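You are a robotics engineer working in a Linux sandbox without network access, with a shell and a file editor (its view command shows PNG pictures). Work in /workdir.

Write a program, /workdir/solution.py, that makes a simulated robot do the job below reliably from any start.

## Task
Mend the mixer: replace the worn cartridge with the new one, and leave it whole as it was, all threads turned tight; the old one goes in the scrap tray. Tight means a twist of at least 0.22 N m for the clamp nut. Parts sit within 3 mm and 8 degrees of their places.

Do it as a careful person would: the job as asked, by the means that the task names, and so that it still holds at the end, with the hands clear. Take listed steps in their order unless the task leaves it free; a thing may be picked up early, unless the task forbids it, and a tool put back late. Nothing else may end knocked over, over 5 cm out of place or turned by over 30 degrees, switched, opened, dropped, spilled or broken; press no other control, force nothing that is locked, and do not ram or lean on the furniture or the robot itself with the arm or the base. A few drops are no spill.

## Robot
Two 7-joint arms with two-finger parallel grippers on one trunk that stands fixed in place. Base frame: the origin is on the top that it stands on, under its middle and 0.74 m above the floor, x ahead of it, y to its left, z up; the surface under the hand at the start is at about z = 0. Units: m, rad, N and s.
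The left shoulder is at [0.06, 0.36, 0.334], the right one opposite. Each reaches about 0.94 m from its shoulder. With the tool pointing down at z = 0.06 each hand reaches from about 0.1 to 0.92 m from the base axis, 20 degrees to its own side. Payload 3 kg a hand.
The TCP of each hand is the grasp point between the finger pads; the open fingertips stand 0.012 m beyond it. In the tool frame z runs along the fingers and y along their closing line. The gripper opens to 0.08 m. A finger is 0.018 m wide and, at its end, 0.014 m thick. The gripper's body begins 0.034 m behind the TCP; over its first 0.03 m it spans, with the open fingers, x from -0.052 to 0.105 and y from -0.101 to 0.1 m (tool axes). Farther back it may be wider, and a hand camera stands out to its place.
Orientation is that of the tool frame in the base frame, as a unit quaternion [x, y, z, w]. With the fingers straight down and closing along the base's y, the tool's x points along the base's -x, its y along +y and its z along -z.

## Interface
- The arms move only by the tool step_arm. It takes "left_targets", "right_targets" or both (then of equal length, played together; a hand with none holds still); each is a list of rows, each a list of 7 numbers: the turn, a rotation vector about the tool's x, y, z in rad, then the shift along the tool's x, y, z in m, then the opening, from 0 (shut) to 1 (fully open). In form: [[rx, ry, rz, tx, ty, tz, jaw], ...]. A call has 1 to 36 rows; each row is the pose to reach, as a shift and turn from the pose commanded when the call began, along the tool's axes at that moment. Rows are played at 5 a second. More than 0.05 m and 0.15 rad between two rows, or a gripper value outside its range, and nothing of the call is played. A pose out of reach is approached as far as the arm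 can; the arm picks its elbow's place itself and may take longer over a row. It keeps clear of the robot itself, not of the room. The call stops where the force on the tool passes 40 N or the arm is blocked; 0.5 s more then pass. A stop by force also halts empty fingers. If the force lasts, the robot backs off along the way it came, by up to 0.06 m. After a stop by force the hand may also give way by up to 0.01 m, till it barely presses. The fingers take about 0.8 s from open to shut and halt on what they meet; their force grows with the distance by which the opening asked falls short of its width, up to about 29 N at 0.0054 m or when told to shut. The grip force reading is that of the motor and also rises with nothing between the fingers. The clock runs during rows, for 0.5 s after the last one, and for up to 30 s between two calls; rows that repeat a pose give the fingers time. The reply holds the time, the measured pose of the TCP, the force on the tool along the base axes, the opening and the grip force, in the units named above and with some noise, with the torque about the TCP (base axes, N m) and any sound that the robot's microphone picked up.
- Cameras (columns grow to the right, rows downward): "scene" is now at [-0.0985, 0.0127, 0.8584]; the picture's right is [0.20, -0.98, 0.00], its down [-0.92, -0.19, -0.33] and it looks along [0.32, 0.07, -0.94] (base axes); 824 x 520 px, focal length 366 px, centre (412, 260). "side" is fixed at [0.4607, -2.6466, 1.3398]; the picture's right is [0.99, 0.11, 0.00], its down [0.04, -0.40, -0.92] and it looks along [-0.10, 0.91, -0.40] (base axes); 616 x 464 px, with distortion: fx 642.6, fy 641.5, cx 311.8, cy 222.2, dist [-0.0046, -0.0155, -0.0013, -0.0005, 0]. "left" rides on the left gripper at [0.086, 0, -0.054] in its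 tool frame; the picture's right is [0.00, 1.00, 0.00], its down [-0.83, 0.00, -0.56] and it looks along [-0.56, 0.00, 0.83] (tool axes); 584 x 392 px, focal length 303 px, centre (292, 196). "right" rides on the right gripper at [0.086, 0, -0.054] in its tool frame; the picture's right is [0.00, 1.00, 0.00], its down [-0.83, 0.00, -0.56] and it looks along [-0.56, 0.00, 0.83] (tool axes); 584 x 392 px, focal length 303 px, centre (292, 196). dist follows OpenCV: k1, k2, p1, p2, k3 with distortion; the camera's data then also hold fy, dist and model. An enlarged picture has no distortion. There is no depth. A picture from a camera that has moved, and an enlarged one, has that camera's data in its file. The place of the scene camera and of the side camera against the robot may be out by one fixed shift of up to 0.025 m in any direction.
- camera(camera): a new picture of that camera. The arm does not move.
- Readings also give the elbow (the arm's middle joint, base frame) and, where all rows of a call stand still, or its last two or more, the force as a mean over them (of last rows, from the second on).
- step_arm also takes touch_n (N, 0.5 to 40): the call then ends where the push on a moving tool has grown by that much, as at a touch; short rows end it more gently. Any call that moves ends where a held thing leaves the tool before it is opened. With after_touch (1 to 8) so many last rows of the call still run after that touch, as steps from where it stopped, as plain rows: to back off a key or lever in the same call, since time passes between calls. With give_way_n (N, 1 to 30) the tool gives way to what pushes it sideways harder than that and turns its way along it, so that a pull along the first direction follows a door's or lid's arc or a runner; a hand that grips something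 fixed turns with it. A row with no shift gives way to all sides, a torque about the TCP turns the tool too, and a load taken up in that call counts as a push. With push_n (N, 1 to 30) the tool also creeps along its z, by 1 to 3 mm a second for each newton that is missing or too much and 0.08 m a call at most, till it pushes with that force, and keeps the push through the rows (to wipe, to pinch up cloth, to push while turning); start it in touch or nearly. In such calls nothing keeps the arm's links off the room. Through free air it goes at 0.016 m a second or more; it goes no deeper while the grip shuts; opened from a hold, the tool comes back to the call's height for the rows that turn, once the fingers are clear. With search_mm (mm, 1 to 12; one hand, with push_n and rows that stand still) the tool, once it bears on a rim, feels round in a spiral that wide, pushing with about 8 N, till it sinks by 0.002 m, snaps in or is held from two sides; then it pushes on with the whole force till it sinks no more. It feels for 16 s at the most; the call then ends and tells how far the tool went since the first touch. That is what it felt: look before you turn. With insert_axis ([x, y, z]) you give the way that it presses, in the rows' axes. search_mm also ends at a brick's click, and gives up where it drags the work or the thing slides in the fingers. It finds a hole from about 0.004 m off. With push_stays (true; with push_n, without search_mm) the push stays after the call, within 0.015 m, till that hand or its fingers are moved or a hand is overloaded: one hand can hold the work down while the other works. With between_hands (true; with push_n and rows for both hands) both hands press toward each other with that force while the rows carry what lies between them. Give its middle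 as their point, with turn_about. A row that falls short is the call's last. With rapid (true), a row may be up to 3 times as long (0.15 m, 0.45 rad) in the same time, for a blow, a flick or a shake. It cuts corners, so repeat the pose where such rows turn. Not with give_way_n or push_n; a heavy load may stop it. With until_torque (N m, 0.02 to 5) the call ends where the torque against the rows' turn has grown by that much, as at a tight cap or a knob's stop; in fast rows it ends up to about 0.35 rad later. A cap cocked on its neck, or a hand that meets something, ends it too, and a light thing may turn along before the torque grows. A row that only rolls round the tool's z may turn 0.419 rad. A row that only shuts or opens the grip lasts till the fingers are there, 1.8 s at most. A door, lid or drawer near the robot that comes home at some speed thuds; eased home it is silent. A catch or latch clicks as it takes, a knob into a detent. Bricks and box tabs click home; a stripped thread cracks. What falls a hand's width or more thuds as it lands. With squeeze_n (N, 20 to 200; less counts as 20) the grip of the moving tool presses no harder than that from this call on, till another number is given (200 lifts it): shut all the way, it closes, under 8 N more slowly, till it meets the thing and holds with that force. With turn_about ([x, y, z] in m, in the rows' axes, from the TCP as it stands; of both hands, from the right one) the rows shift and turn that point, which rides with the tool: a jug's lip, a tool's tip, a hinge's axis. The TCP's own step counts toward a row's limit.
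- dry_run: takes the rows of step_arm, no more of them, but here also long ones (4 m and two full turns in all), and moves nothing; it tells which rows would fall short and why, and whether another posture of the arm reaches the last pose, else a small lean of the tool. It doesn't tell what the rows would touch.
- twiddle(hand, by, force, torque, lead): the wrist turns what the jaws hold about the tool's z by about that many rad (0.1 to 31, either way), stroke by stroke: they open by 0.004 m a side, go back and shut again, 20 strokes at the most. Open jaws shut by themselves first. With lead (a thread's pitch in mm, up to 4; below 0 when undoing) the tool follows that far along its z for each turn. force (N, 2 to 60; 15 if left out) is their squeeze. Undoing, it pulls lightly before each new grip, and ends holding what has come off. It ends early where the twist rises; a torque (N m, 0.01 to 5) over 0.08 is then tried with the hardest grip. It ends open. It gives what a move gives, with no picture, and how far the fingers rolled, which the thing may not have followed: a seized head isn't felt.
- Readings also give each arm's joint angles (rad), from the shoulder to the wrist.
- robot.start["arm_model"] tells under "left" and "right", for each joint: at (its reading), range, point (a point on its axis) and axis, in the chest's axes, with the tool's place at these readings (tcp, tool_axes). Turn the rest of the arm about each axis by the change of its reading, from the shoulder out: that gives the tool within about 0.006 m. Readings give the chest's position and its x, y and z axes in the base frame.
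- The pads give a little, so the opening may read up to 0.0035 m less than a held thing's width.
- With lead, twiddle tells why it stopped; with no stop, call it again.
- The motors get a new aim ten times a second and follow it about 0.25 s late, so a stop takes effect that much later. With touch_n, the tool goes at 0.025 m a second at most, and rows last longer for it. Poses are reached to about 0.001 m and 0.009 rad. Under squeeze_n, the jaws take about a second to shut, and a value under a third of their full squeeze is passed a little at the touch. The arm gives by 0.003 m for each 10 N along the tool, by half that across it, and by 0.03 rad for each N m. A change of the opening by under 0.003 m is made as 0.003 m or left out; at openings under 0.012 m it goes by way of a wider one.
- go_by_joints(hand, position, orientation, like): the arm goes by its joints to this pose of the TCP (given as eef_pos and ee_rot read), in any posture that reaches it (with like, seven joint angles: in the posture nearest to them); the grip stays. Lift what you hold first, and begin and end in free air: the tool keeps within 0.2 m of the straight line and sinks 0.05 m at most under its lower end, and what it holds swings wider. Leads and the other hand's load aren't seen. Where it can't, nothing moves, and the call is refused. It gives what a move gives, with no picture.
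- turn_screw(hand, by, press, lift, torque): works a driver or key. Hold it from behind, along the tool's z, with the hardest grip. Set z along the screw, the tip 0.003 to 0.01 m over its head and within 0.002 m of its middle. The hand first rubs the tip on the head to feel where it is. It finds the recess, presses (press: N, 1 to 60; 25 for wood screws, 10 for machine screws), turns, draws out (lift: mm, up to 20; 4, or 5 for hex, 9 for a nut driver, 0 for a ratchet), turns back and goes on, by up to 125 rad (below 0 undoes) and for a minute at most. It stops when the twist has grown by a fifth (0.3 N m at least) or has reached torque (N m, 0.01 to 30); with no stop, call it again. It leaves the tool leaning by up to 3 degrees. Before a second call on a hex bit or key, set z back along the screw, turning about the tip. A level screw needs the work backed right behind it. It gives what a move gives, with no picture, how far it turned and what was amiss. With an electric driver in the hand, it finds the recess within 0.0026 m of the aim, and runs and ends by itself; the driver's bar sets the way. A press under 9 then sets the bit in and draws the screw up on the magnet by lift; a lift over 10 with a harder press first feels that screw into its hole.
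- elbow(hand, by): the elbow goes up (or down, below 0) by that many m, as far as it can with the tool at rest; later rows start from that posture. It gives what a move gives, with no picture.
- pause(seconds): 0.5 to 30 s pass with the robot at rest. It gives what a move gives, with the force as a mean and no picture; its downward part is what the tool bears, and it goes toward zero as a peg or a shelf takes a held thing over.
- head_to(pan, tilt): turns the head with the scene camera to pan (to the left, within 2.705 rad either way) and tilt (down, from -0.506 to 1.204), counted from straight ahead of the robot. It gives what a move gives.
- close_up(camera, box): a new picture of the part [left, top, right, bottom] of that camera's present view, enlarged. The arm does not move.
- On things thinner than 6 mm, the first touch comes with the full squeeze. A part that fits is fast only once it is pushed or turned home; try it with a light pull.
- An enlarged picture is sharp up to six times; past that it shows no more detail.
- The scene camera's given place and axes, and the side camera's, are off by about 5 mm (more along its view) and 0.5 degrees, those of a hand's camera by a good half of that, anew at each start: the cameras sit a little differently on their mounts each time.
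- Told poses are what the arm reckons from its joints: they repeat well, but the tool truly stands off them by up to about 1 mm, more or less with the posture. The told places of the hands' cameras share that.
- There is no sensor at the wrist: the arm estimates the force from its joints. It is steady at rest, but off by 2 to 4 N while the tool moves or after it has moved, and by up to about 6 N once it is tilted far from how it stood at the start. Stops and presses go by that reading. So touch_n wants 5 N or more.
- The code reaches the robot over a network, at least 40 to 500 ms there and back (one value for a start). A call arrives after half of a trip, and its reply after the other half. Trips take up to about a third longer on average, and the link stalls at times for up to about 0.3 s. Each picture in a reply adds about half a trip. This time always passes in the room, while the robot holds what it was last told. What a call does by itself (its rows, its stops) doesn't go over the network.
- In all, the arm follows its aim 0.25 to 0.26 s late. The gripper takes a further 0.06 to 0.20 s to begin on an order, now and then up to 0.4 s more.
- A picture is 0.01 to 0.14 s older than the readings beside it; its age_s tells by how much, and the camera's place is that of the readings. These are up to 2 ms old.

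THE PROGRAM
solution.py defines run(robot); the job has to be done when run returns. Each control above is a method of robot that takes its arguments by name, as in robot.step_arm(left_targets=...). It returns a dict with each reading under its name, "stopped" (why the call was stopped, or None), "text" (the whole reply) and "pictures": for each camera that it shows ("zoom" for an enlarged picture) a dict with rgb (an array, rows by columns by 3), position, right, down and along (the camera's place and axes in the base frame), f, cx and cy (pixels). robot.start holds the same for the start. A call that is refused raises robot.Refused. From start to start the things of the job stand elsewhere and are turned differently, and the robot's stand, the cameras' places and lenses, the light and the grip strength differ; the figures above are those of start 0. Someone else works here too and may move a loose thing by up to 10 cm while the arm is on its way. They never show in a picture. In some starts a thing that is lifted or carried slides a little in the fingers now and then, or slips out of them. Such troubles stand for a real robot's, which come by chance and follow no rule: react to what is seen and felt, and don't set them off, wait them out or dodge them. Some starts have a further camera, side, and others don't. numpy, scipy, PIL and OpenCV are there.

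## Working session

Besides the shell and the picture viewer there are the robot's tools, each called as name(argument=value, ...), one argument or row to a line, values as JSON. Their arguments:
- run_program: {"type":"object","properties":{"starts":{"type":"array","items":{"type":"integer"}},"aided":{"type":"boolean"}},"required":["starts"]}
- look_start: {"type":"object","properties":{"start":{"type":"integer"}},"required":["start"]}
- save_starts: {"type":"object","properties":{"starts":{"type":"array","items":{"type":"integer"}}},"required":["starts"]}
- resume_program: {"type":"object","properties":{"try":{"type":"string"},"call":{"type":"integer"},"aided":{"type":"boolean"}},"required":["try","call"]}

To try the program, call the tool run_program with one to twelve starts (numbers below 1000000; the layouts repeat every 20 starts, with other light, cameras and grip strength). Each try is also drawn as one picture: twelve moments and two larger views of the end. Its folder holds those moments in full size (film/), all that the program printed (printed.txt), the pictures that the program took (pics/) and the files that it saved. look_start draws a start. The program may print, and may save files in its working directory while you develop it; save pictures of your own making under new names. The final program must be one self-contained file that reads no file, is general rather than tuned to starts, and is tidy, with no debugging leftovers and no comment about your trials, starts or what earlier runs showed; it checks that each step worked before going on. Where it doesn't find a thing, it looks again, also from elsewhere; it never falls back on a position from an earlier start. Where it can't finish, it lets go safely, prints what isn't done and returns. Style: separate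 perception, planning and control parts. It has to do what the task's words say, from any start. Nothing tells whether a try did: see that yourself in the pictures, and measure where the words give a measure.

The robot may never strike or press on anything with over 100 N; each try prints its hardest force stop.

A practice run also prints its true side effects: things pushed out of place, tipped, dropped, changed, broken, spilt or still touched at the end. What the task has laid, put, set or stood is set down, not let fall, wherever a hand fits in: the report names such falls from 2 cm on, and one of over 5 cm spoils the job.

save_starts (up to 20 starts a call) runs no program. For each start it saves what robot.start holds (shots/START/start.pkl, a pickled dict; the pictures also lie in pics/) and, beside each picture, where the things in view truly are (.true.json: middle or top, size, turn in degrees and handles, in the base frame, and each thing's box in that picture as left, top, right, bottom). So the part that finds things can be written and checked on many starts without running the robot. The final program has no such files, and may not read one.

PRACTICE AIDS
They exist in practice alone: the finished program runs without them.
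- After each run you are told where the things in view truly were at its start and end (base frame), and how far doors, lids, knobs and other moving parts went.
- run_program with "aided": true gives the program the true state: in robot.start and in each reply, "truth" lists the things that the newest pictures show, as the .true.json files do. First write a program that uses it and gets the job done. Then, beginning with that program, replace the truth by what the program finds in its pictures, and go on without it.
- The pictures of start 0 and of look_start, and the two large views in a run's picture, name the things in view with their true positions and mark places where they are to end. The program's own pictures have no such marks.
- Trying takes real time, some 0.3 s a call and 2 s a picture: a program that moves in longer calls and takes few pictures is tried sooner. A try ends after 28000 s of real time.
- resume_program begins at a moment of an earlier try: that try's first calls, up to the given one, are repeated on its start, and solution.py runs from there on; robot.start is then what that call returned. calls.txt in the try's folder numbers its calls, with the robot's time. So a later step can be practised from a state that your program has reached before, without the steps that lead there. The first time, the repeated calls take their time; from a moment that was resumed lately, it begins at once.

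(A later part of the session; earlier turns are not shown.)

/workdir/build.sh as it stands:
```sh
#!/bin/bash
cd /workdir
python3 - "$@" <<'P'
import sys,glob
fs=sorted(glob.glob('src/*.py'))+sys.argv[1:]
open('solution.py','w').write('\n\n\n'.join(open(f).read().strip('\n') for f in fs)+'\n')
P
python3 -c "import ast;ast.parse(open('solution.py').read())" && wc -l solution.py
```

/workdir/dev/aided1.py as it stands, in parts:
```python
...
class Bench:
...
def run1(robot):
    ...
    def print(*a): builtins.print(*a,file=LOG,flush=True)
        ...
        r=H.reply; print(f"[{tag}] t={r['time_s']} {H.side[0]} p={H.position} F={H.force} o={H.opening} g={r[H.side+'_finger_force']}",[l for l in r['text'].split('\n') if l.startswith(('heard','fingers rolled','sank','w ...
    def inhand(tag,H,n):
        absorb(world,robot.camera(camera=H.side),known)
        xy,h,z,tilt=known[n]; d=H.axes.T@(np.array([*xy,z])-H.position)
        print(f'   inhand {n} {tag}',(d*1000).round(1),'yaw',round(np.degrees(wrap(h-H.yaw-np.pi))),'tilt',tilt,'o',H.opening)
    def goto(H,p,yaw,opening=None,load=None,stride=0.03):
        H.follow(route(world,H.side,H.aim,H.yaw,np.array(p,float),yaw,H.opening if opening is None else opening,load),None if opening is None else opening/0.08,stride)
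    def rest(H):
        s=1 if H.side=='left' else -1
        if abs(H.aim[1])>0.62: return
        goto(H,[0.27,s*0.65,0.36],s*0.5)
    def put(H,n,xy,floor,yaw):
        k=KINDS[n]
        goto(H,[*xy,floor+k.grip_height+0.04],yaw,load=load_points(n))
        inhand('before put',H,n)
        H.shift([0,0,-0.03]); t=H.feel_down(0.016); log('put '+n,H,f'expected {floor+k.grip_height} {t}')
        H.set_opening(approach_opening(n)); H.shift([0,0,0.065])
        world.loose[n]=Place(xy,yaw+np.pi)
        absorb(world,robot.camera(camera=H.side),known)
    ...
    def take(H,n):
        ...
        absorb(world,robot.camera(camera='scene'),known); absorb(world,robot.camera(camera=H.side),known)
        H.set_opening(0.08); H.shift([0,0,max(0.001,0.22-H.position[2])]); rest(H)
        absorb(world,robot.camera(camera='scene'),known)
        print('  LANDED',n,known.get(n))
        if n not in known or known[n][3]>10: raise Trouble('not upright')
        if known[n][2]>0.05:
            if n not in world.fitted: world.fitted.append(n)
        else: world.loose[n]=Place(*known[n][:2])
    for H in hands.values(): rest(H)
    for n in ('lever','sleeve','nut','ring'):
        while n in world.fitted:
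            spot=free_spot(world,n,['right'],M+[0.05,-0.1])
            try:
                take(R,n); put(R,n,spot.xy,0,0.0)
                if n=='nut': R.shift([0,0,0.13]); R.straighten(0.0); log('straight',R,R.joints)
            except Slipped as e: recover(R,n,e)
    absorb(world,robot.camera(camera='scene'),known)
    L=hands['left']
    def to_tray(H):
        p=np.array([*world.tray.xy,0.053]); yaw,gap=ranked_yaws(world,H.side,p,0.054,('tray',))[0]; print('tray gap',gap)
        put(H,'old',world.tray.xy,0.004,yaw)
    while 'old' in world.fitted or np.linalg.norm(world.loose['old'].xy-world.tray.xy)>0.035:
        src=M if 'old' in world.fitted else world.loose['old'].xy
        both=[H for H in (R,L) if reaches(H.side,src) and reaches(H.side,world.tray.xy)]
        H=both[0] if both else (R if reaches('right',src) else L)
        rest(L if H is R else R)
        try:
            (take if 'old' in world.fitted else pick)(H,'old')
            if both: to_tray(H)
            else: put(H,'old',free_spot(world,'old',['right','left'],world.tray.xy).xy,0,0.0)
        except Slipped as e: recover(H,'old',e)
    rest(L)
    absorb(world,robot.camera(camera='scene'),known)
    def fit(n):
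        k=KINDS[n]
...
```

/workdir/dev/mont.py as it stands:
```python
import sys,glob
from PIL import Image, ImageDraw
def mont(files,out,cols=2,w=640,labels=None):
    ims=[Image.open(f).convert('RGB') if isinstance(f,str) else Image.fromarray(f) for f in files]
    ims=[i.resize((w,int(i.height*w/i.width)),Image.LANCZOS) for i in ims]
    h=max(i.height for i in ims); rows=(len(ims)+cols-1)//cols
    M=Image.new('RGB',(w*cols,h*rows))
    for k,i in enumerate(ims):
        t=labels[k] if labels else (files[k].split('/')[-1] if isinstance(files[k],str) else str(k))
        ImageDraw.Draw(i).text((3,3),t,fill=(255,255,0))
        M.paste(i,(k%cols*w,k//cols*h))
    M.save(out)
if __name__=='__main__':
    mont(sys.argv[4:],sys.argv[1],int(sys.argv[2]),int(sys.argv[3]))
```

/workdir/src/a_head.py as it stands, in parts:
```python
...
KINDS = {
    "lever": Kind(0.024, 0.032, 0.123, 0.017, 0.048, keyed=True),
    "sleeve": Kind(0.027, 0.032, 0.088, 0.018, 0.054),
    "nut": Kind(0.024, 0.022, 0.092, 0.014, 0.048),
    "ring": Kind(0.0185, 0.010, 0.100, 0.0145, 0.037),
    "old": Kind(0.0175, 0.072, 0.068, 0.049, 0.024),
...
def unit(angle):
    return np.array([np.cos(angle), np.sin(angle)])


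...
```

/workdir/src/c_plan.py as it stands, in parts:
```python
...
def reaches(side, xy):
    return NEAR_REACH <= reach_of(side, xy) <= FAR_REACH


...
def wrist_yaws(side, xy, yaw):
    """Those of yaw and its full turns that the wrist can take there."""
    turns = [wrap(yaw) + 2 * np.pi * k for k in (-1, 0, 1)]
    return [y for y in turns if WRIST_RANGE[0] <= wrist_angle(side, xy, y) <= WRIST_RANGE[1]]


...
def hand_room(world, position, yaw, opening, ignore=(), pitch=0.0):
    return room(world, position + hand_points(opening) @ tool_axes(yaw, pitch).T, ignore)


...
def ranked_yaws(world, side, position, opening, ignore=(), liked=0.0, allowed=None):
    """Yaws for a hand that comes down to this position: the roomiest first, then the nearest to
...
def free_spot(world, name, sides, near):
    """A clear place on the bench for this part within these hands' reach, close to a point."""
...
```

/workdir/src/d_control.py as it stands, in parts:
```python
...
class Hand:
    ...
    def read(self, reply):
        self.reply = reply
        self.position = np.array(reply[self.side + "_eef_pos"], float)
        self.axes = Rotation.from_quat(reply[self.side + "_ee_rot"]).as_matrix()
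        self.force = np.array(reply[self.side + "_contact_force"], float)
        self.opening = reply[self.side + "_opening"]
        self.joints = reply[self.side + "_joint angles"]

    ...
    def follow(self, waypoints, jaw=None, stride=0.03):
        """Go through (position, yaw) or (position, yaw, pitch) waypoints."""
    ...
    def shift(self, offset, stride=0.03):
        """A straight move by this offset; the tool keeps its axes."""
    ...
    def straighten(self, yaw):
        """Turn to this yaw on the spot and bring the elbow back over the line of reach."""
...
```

```bash
cd /workdir; echo 2; head -14 runs/015_start2/log.txt | cut -c1-230; echo 3; grep -v "^\[grip\|^\[pull\|^\[entry\|^\[put\|^\[pick\|^\[str" runs/015_start3/log.txt | cut -c1-190; grep inhand runs/015_start1/log.txt; python3 dev/mont.py /tmp/a.png 3 560 $(ls runs/015_start0/pics/*.png | tail -3) $(ls runs/015_start2/film/*.png | tail -3)
```

```text
2
[grip lever] t=23.9 r p=[0.2818 0.0996 0.1393] F=[-0.3  0.8  0.1] o=0.048 g=31.4 [] 
[pull] t=25.9 r p=[0.2821 0.0999 0.1536] F=[-0.7  2.2 -1.5] o=0.048 g=30.7 ['heard: pop'] 
   inhand lever after take [ 0.2  0.3 16.5] yaw 0 tilt 0 o 0.048
[SLIP lever] t=28.9 r p=[0.3122 0.0218 0.1923] F=[-2.2  1.1 -0.2] o=0.0085 g=0.1 [] stopped in row 4 (right hand): the held 
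  LANDED lever (array([ 0.4729, -0.0963]), np.float64(-1.5009831567151235), 0.0, 0)
[grip sleeve] t=56.5 r p=[0.2821 0.0998 0.1057] F=[-0.5  2.1  1.7] o=0.0538 g=30.6 [] 
[pull] t=58.5 r p=[0.2825 0.0999 0.1198] F=[ 0.6  1.2 -2.1] o=0.0538 g=31.1 ['heard: pop'] 
   inhand sleeve after take [ 0.   0.4 17.7] yaw 0 tilt 0 o 0.054
   inhand sleeve before put [ 0.4  0.4 18.1] yaw 0 tilt 0 o 0.054
[put sleeve] t=67.3 r p=[ 0.3    -0.06    0.0177] F=[-2.6  0.3  1.1] o=0.054 g=31.6 [] expected 0.018 True
[undo] t=143.4 r p=[0.2815 0.0999 0.11  ] F=[-0.5  3.1 -0.4] o=0.0718 g=0.1 ['fingers rolled: -17.628'] 
[undo] t=160.9 r p=[0.2816 0.0992 0.1151] F=[-0.6  1.7 -2.4] o=0.0477 g=31.0 ['fingers rolled: -3.142'] it has come off its thread and is still held
[SLIP nut] t=162.2 r p=[0.2809 0.0992 0.1509] F=[-1.3  0.2 -2.3] o=0.0111 g=0.1 [] stopped in row 4 (right hand): the held 
  LANDED nut (array([0.282, 0.1  ]), np.float64(-1.2042771838760873), 0.096, 0)
3
   inhand lever after take [ 0.5  0.2 17.1] yaw 0 tilt 0 o 0.0481
   inhand lever before put [-0.7 -0.8 16.7] yaw 0 tilt 0 o 0.0481
   inhand sleeve after take [-0.2  0.5 18.7] yaw 0 tilt 0 o 0.054
   inhand sleeve before put [ 0.3 -0.5 18.9] yaw 0 tilt 0 o 0.054
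[undo] t=132.8 r p=[0.2314 0.0494 0.1096] F=[0.  0.  0.7] o=0.0716 g=0.0 ['fingers rolled: -14.678'] 
[undo] t=165.8 r p=[0.2318 0.0495 0.1166] F=[ 1.4 -0.4 -0.9] o=0.0477 g=26.0 ['fingers rolled: -6.283'] it has come off its thread and is still held
[-0.454, 0.62, 1.566, 2.519, -0.887, 0.838, -3.463]
[-0.763, 0.051, 1.925, 2.576, -0.087, 0.588, 1.225]
   inhand nut after take [-0.7  0.6 15. ] yaw -179 tilt 0 o 0.0479
   inhand nut before put [ 0.1 -0.5 14.3] yaw -180 tilt 0 o 0.0479
   inhand ring after take [-1.4 -0.1 14.9] yaw 0 tilt 0 o 0.0359
   inhand ring before put [-0.4  0.5 14.5] yaw 0 tilt 0 o 0.0359
   inhand old after take [-0.4  0.6 60.1] yaw 0 tilt 0 o 0.0222
tray gap 0.07569015788066503
   inhand old before put [-0.8 -0.5 60.5] yaw 0 tilt 1 o 0.0222
   inhand new after pick [-0.2 -0.  48.6] yaw -30 tilt 0 o 0.023
   inhand new before fit [ 0.2 -0.  48.3] yaw -30 tilt 0 o 0.023
[in new] t=255.5 r p=[0.2323 0.05   0.1167] F=[ 1.3 -0.4  0.9] o=0.023 g=43.3 [] foot 0.0677 seat 0.068 True
   now new (array([0.2325, 0.05  ]), np.float64(-3.141592653589793), 0.068, 0)
   inhand ring after pick [ 0.1  0.5 14.3] yaw 0 tilt 0 o 0.0359
   inhand ring before fit [ 0.6  0.  14.9] yaw 0 tilt 1 o 0.0359
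[in ring] t=277.3 r p=[0.2322 0.0509 0.1141] F=[ 0.6 -0.4  1. ] o=0.0359 g=42.6 [] foot 0.0996 seat 0.1 True
   now ring (array([0.232, 0.051]), np.float64(-3.141592653589793), 0.1, 0)
   inhand nut after pick [ 0.7 -0.7 14.1] yaw -180 tilt 0 o 0.0479
   inhand nut before fit [ 0.   0.4 14.5] yaw -180 tilt 0 o 0.0479
[in nut] t=304.5 r p=[0.2315 0.0498 0.1103] F=[ 0.4  0.6 -6.2] o=0.0479 g=42.8 [] foot 0.0963 seat 0.092 True
[tighten] t=370.1 r p=[0.2313 0.0497 0.1116] F=[ 0.6 -0.5 -0.4] o=0.0728 g=0.0 ['fingers rolled: 16.057'] 
[tighten] t=410.5 r p=[0.2317 0.0497 0.1105] F=[ 0.2 -0.7  0. ] o=0.0716 g=0.0 ['fingers rolled: 3.386'] the twist at the wrist rose to the torque asked for
[0.588, -0.112, 0.593, 2.559, 0.11, 0.681, 0.836]
   now nut (array([0.232, 0.05 ]), np.float64(-0.12217304763960307), 0.092, 0)
   inhand sleeve after pick [ 1.  -0.2 17.6] yaw 0 tilt 0 o 0.054
   inhand sleeve before fit [ 0.8  0.4 17.8] yaw 0 tilt 0 o 0.054
[in sleeve] t=436.2 r p=[0.2313 0.0505 0.1316] F=[ 0.1 -1.2  2. ] o=0.054 g=43.3 [] foot 0.1136 seat 0.088 True
[press 15] t=437.8 r p=[0.2313 0.0507 0.1313] F=[-2.7 -2.9 13. ] o=0.054 g=43.3 [] foot 0.1133
[press 22] t=439.4 r p=[0.2321 0.0499 0.1178] F=[ 0.3 -0.8 -0.3] o=0.054 g=42.8 [] foot 0.0998
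[press 30] t=441.0 r p=[0.2324 0.0497 0.1057] F=[ -1.2 -11.8  28.9] o=0.054 g=42.8 ['heard: snap'] foot 0.0877
   now sleeve (array([0.232, 0.05 ]), np.float64(-3.141592653589793), 0.088, 0)
   inhand lever after pick [-0.5 -0.2 16.8] yaw 0 tilt 0 o 0.0481
   inhand lever before fit [ 0.4  0.2 17.2] yaw 0 tilt 0 o 0.0481
[in lever] t=470.3 r p=[0.2323 0.0496 0.1409] F=[-0.5 -0.2  0.9] o=0.0481 g=42.7 [] foot 0.1239 seat 0.123 True
[press 15] t=471.9 r p=[0.2324 0.0501 0.1407] F=[-3.5 -3.4 14.8] o=0.0481 g=42.7 [] foot 0.1237
[press 22] t=473.5 r p=[0.2319 0.0497 0.1397] F=[-3.4 -6.4 18.1] o=0.0481 g=43.3 ['heard: snap'] foot 0.1227
   now lever (array([0.2318, 0.05  ]), np.float64(-3.141592653589793), 0.123, 0)
   inhand lever after take [ 0.1  0.4 17.3] yaw 0 tilt 0 o 0.0479
   inhand lever before put [ 0.   0.1 17.2] yaw 0 tilt 0 o 0.0479
   inhand sleeve after take [-0.3 -0.4 17.7] yaw 0 tilt 0 o 0.054
   inhand sleeve before put [-0.1 -0.4 18.3] yaw 0 tilt 0 o 0.054
   inhand nut after take [ 0.5  0.3 14.8] yaw -180 tilt 0 o 0.0479
   inhand nut before put [ 0.5 -0.1 15.1] yaw -180 tilt 0 o 0.0479
   inhand ring after take [ 0.3  0.3 15. ] yaw 0 tilt 0 o 0.0364
   inhand ring before put [ 0.7  0.3 15.2] yaw 0 tilt 1 o 0.0364
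   inhand old after take [ 0.4 -0.1 49. ] yaw 0 tilt 0 o 0.023
```

View /tmp/a.png

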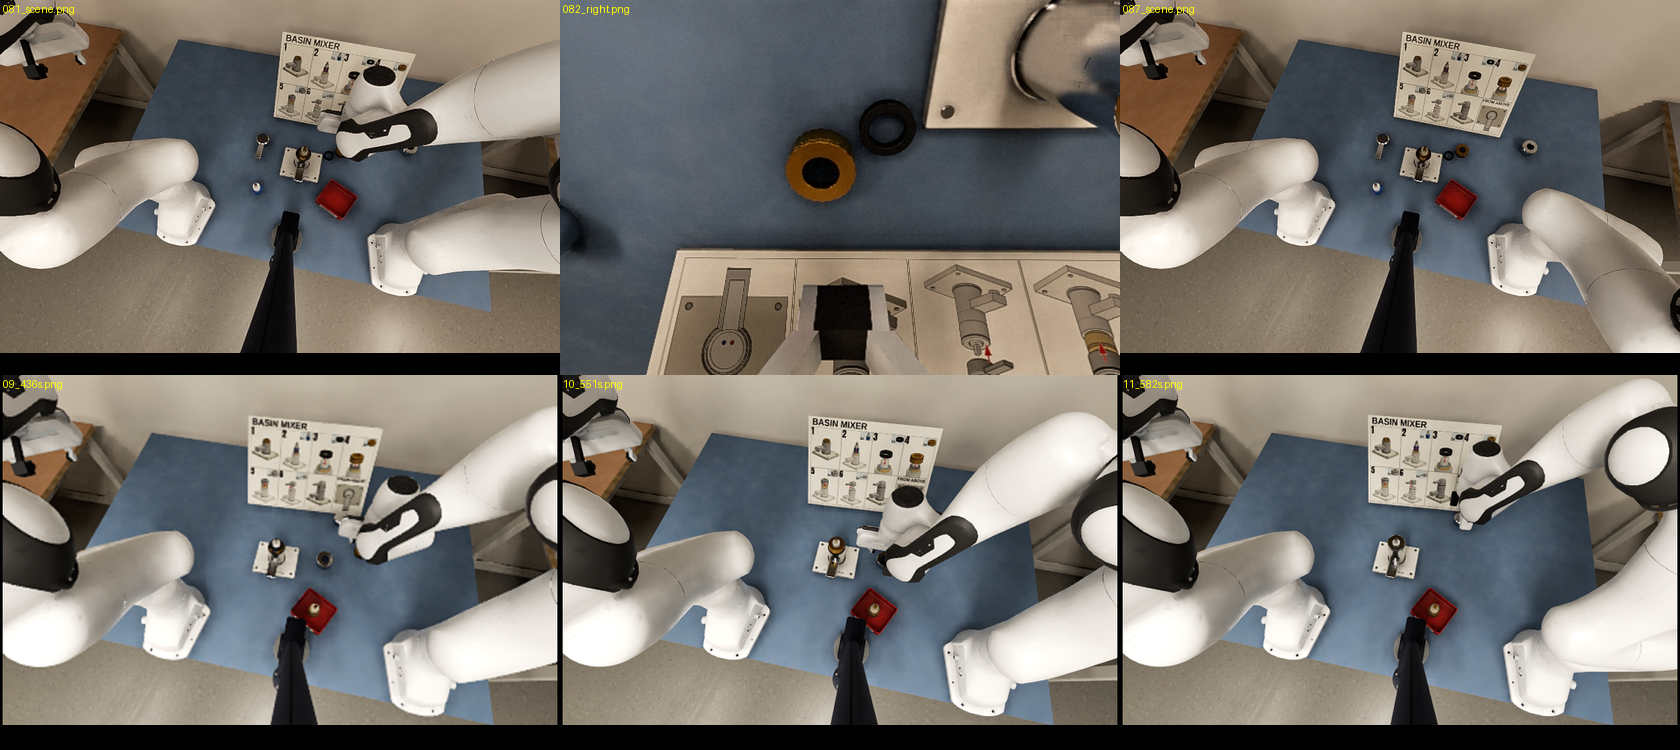

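```bash
cd /workdir
df -h . | tail -1; python3 - <<'E'
import pickle
for s in range(20):
    d=pickle.load(open(f'shots/{s}/start.pkl','rb'))
    print(s,[(c,p['rgb'].shape[1],round(p['f']),'D' if 'dist' in p else '') for c,p in d['pictures'].items() if c!='side'],d['pictures']['scene']['position'].round(2),d['head pan, tilt'],d['left_eef_pos'][2],d['right_eef_pos'][2])
E
python3 - <<'E'
s=open('/workdir/dev/aided1.py').read()
head=s[:s.index("    for H in hands.values(): rest(H)")]
head=head.replace("    def inhand(tag,H,n):\n","""    import pickle; DATA=[]
    def shot(tag,H,P=None,size=0.12,cam=None):
        cam=cam or H.side
        pic=robot.start['pictures'][cam]; h,w=pic['rgb'].shape[:2]
        if cam=='scene': c,Rm=pic['position'],np.array([pic['right'],pic['down'],pic['along']])
        else:
            c=H.position+H.axes@[0.086,0,-0.054]; Rm=(H.axes@np.array([[0,1,0],[-0.827,0,-0.563],[-0.563,0,0.827]]).T).T
        if P is None: box=[0,0,w,h]
        else:
            d=Rm@(np.array(P)-c); u,v=pic['cx']+pic['f']*d[0]/d[2],pic['cy']+pic['f']*d[1]/d[2]
            hh=min(h/2,max(h/12,pic['f']*size/2/d[2])); hw=hh*w/h
            u=np.clip(u,hw,w-hw); v=np.clip(v,hh,h-hh); box=[int(u-hw),int(v-hh),int(u+hw),int(v+hh)]
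        r=robot.close_up(camera=cam,box=box); p=dict(r['pictures']['zoom'])
        p['rgb']=cv2.imencode('.png',p['rgb'])[1]
        DATA.append(dict(tag=tag,cam=cam,pic=p,truth=r.get('truth'),pos=H.position.copy(),axes=H.axes.copy(),opening=H.opening,M=M,box=box))
        pickle.dump(DATA,open('data.pkl','wb'))
    def views(tag,H,xy,z,size,yaws=(0,1.2,2.4),rise=0.075):
        for y in yaws:
            ys=wrist_yaws(H.side,xy,y)
            if not ys: continue
            p=np.array([*xy,z+rise])
            while hand_room(world,p,ys[0],0.08)<0.02: p[2]+=0.01
            goto(H,p,ys[0],0.08); shot(tag,H,[*xy,z],size)
    def inhand(tag,H,n):
        shot('inhand '+n,H,H.position+H.axes@[0,0,0.02 if n in('old','new') else 0.003],0.1)
""")
body='''
    for H in hands.values(): rest(H)
    shot('scene',R,None,cam='scene'); shot('scene',R,[0.28,0.05,0],0.42,cam='scene')
    for y,off,z,pitch in ((-0.6,0.0,0.2,0),(0.9,0.0,0.2,0),(2.4,0.0,0.2,0),(0.0,0.05,0.24,-0.3),(1.6,-0.03,0.2,0.2)):
        p=np.array([*(M+off*unit(y)),z]); goto(R,p,y,0.08); R.follow([(p,y,pitch)])
        shot('calib',R,[*M,0.03],0.2)
    views('table new',R,world.loose['new'].xy,0.04,0.1,rise=0.085)
    for n in ('lever','sleeve','nut','ring','old'):
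        views('mixer '+n,R,M,KINDS[n].seat+0.02,0.1,yaws=(0,1.5),rise=0.07)
        spot=free_spot(world,n,['right'],M+[0.05,-0.1])
        take(R,n); put(R,n,spot.xy,0,0.0)
        if n=='nut': R.shift([0,0,0.13]); R.straighten(0.0)
        views('table '+n,R,spot.xy,KINDS[n].height/2,0.15 if n=='lever' else 0.09,yaws=(0,0.9,1.8))
    views('mixer none',R,M,0.09,0.1,yaws=(0,1.5),rise=0.06)
    p=np.array([*world.tray.xy,0.2]); H=R if reaches('right',p) else hands['left']
    if H is not R: rest(R)
    goto(H,p,ranked_yaws(world,H.side,p,0.08)[0][0],0.08); shot('tray',H)
    rest(H); shot('scene end',R,None,cam='scene'); shot('scene end',R,[0.3,-0.1,0],0.5,cam='scene')
'''
open('/workdir/dev/collect.py','w').write(head+body)
E
./build.sh dev/collect.py
```

```text
/dev/vda        252G  1.6G   80G   2% /
0 [('scene', 824, 366, ''), ('right', 584, 303, ''), ('left', 584, 303, '')] [-0.1   0.01  0.86] [0.204, 1.234] 0.4211 0.3775
1 [('scene', 824, 382, ''), ('right', 584, 303, ''), ('left', 584, 303, '')] [-0.09 -0.01  0.86] [-0.093, 1.176] 0.3859 0.4025
2 [('scene', 824, 410, ''), ('right', 584, 303, ''), ('left', 584, 303, '')] [-0.09  0.02  0.87] [0.204, 1.117] 0.4051 0.4261
3 [('scene', 824, 334, ''), ('right', 584, 303, ''), ('left', 584, 303, '')] [-0.09 -0.    0.86] [-0.014, 1.148] 0.3415 0.4396
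4 [('scene', 824, 385, ''), ('right', 584, 303, ''), ('left', 584, 303, '')] [-0.09  0.    0.86] [0.019, 1.14] 0.3667 0.4291
5 [('scene', 824, 330, ''), ('right', 584, 303, ''), ('left', 584, 303, '')] [-0.09  0.    0.86] [0.017, 1.136] 0.4377 0.3608
6 [('scene', 824, 422, ''), ('right', 584, 303, ''), ('left', 584, 303, '')] [-0.1  -0.01  0.86] [-0.133, 1.216] 0.3673 0.4044
7 [('scene', 824, 331, ''), ('right', 584, 303, ''), ('left', 584, 303, '')] [-0.08 -0.    0.87] [-0.024, 1.063] 0.3523 0.3519
8 [('scene', 824, 400, ''), ('right', 584, 303, ''), ('left', 584, 303, '')] [-0.08  0.01  0.87] [0.082, 1.058] 0.3741 0.4104
9 [('scene', 824, 364, ''), ('right', 584, 303, ''), ('left', 584, 303, '')] [-0.1  -0.02  0.86] [-0.288, 1.222] 0.3962 0.3382
10 [('scene', 824, 307, ''), ('right', 584, 303, ''), ('left', 584, 303, '')] [-0.08  0.02  0.87] [0.246, 1.079] 0.3641 0.3646
11 [('scene', 824, 418, ''), ('right', 584, 303, ''), ('left', 584, 303, '')] [-0.09  0.01  0.86] [0.18, 1.18] 0.4117 0.3357
12 [('scene', 824, 310, ''), ('right', 584, 303, ''), ('left', 584, 303, '')] [-0.09  0.01  0.86] [0.105, 1.185] 0.3828 0.3705
13 [('scene', 824, 405, ''), ('right', 584, 303, ''), ('left', 584, 303, '')] [-0.08  0.01  0.87] [0.105, 1.018] 0.398 0.3447
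14 [('scene', 824, 404, ''), ('right', 584, 303, ''), ('left', 584, 303, '')] [-0.09  0.02  0.87] [0.279, 1.131] 0.3923 0.334
15 [('scene', 824, 325, ''), ('right', 584, 303, ''), ('left', 584, 303, '')] [-0.08  0.01  0.87] [0.138, 1.045] 0.4367 0.4254
16 [('scene', 824, 390, ''), ('right', 584, 303, ''), ('left', 584, 303, '')] [-0.09 -0.01  0.86] [-0.202, 1.192] 0.3315 0.3723
17 [('scene', 824, 373, ''), ('right', 584, 303, ''), ('left', 584, 303, '')] [-0.09 -0.01  0.86] [-0.143, 1.201] 0.395 0.3332
18 [('scene', 824, 371, ''), ('right', 584, 303, ''), ('left', 584, 303, '')] [-0.09 -0.    0.86] [-0.035, 1.196] 0.4006 0.3773
19 [('scene', 824, 314, ''), ('right', 584, 303, ''), ('left', 584, 303, '')] [-0.09 -0.02  0.87] [-0.237, 1.131] 0.3633 0.436
554 solution.py
```

run_program(
  starts=[3,4,5],
  aided=true,
)

```text
start 3: the program ran to its end; ended at 74 s after 42 calls; force stops 0; side effects: none; picture: runs/016_start3/film.png
truly, at the start (base frame, m): new cartridge middle [0.276, 0.172, 0.036], turned -100.0 degrees; cover sleeve middle [0.232, 0.05, 0.104], turned -90.0 degrees; mixer lever middle [0.202, 0.05, 0.139], turned -90.0 degrees; scrap tray top [0.336, -0.133, 0.004], turned -75.0 degrees; mixer leaflet middle [0.574, 0.127, 0.133], turned -84.0 degrees
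truly, at the end (base frame, m): new cartridge middle [0.276, 0.172, 0.036], turned -100.0 degrees; cover sleeve middle [0.232, 0.05, 0.104], turned -90.0 degrees; mixer lever middle [0.342, -0.27, 0.016], turned -74.0 degrees; worn cartridge middle [0.23, 0.05, 0.104], turned -90.0 degrees; scrap tray top [0.336, -0.133, 0.004], turned -75.0 degrees; scrap tray middle [0.336, -0.133, 0.014], turned -75.0 degrees
TROUBLE stopped in row 19 (right hand): the held thing left the tool; the commanded pose is now the measured one

start 4: the program ran to its end; ended at 370 s after 183 calls; force stops 0; side effects: none; picture: runs/016_start4/film.png
truly, at the start (base frame, m): new cartridge middle [0.364, 0.132, 0.036], turned -63.0 degrees; cover sleeve middle [0.282, 0.1, 0.104], turned -90.0 degrees; mixer lever middle [0.252, 0.1, 0.139], turned -90.0 degrees; scrap tray top [0.25, -0.165, 0.004], turned -56.0 degrees; mixer leaflet middle [0.639, -0.005, 0.133], turned -86.0 degrees
truly, at the end (base frame, m): new cartridge middle [0.364, 0.132, 0.036], turned -63.0 degrees; pressure ring middle [0.503, -0.298, 0.005], turned -89.0 degrees; clamp nut middle [0.28, 0.26, 0.011], turned 90.0 degrees; cover sleeve middle [0.44, -0.18, 0.016], turned -90.0 degrees; mixer lever middle [0.391, -0.06, 0.016], turned -90.0 degrees; worn cartridge middle [0.422, -0.379, 0.036], turned -90.0 degrees; scrap tray top [0.25, -0.165, 0.004], turned -56.0 degrees

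start 5: the program ran to its end; ended at 50 s after 22 calls; force stops 0; side effects: none; picture: runs/016_start5/film.png
truly, at the start (base frame, m): new cartridge middle [0.123, 0.049, 0.036], turned -166.0 degrees; cover sleeve middle [0.282, 0.1, 0.104], turned -90.0 degrees; mixer lever middle [0.252, 0.1, 0.139], turned -90.0 degrees; scrap tray top [0.283, -0.2, 0.004], turned -97.0 degrees; mixer leaflet middle [0.609, 0.166, 0.133], turned -77.0 degrees; scrap tray middle [0.283, -0.2, 0.014], turned -97.0 degrees
truly, at the end (base frame, m): new cartridge middle [0.123, 0.049, 0.036], turned -166.0 degrees; cover sleeve middle [0.282, 0.1, 0.104], turned -90.0 degrees; mixer lever middle [0.252, 0.1, 0.139], turned -90.0 degrees; scrap tray top [0.283, -0.2, 0.004], turned -97.0 degrees
TROUBLE the right hand did not get through: , approached as far as the arm can: row 7 (row 7: the arm is stretched; short by 0.025 m and 0.0 rad)
```

```bash
cd /workdir
cat > dev/data.py <<'E'
import pickle,cv2,numpy as np
def load(run):
    D=pickle.load(open(f'/workdir/runs/{run}/data.pkl','rb'))
    for d in D: d['pic']['rgb']=cv2.imdecode(d['pic']['rgb'],cv2.IMREAD_COLOR)
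    return D
E
python3 - <<'E'
import sys; sys.path.insert(0,'dev')
from data import load; from mont import mont
D=load('016_start4')
print([(i,d['tag']) for i,d in enumerate(D)])
idx=[2,3,4,5,6,7,8,10,12,14,15,19,21,26,28,33,35,40,42,45]
idx=[i for i in idx if i<len(D)]
mont([D[i]['pic']['rgb'] for i in idx],'/tmp/a.png',5,390,[f"{i} {D[i]['tag']}" for i in idx])
E
```

```text
[(0, 'scene'), (1, 'scene'), (2, 'calib'), (3, 'calib'), (4, 'calib'), (5, 'calib'), (6, 'calib'), (7, 'table new'), (8, 'table new'), (9, 'table new'), (10, 'mixer lever'), (11, 'mixer lever'), (12, 'inhand lever'), (13, 'inhand lever'), (14, 'table lever'), (15, 'table lever'), (16, 'table lever'), (17, 'mixer sleeve'), (18, 'mixer sleeve'), (19, 'inhand sleeve'), (20, 'inhand sleeve'), (21, 'table sleeve'), (22, 'table sleeve'), (23, 'table sleeve'), (24, 'mixer nut'), (25, 'mixer nut'), (26, 'inhand nut'), (27, 'inhand nut'), (28, 'table nut'), (29, 'table nut'), (30, 'table nut'), (31, 'mixer ring'), (32, 'mixer ring'), (33, 'inhand ring'), (34, 'inhand ring'), (35, 'table ring'), (36, 'table ring'), (37, 'table ring'), (38, 'mixer old'), (39, 'mixer old'), (40, 'inhand old'), (41, 'inhand old'), (42, 'table old'), (43, 'table old'), (44, 'table old'), (45, 'mixer none'), (46, 'mixer none'), (47, 'tray'), (48, 'scene end'), (49, 'scene end')]
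```

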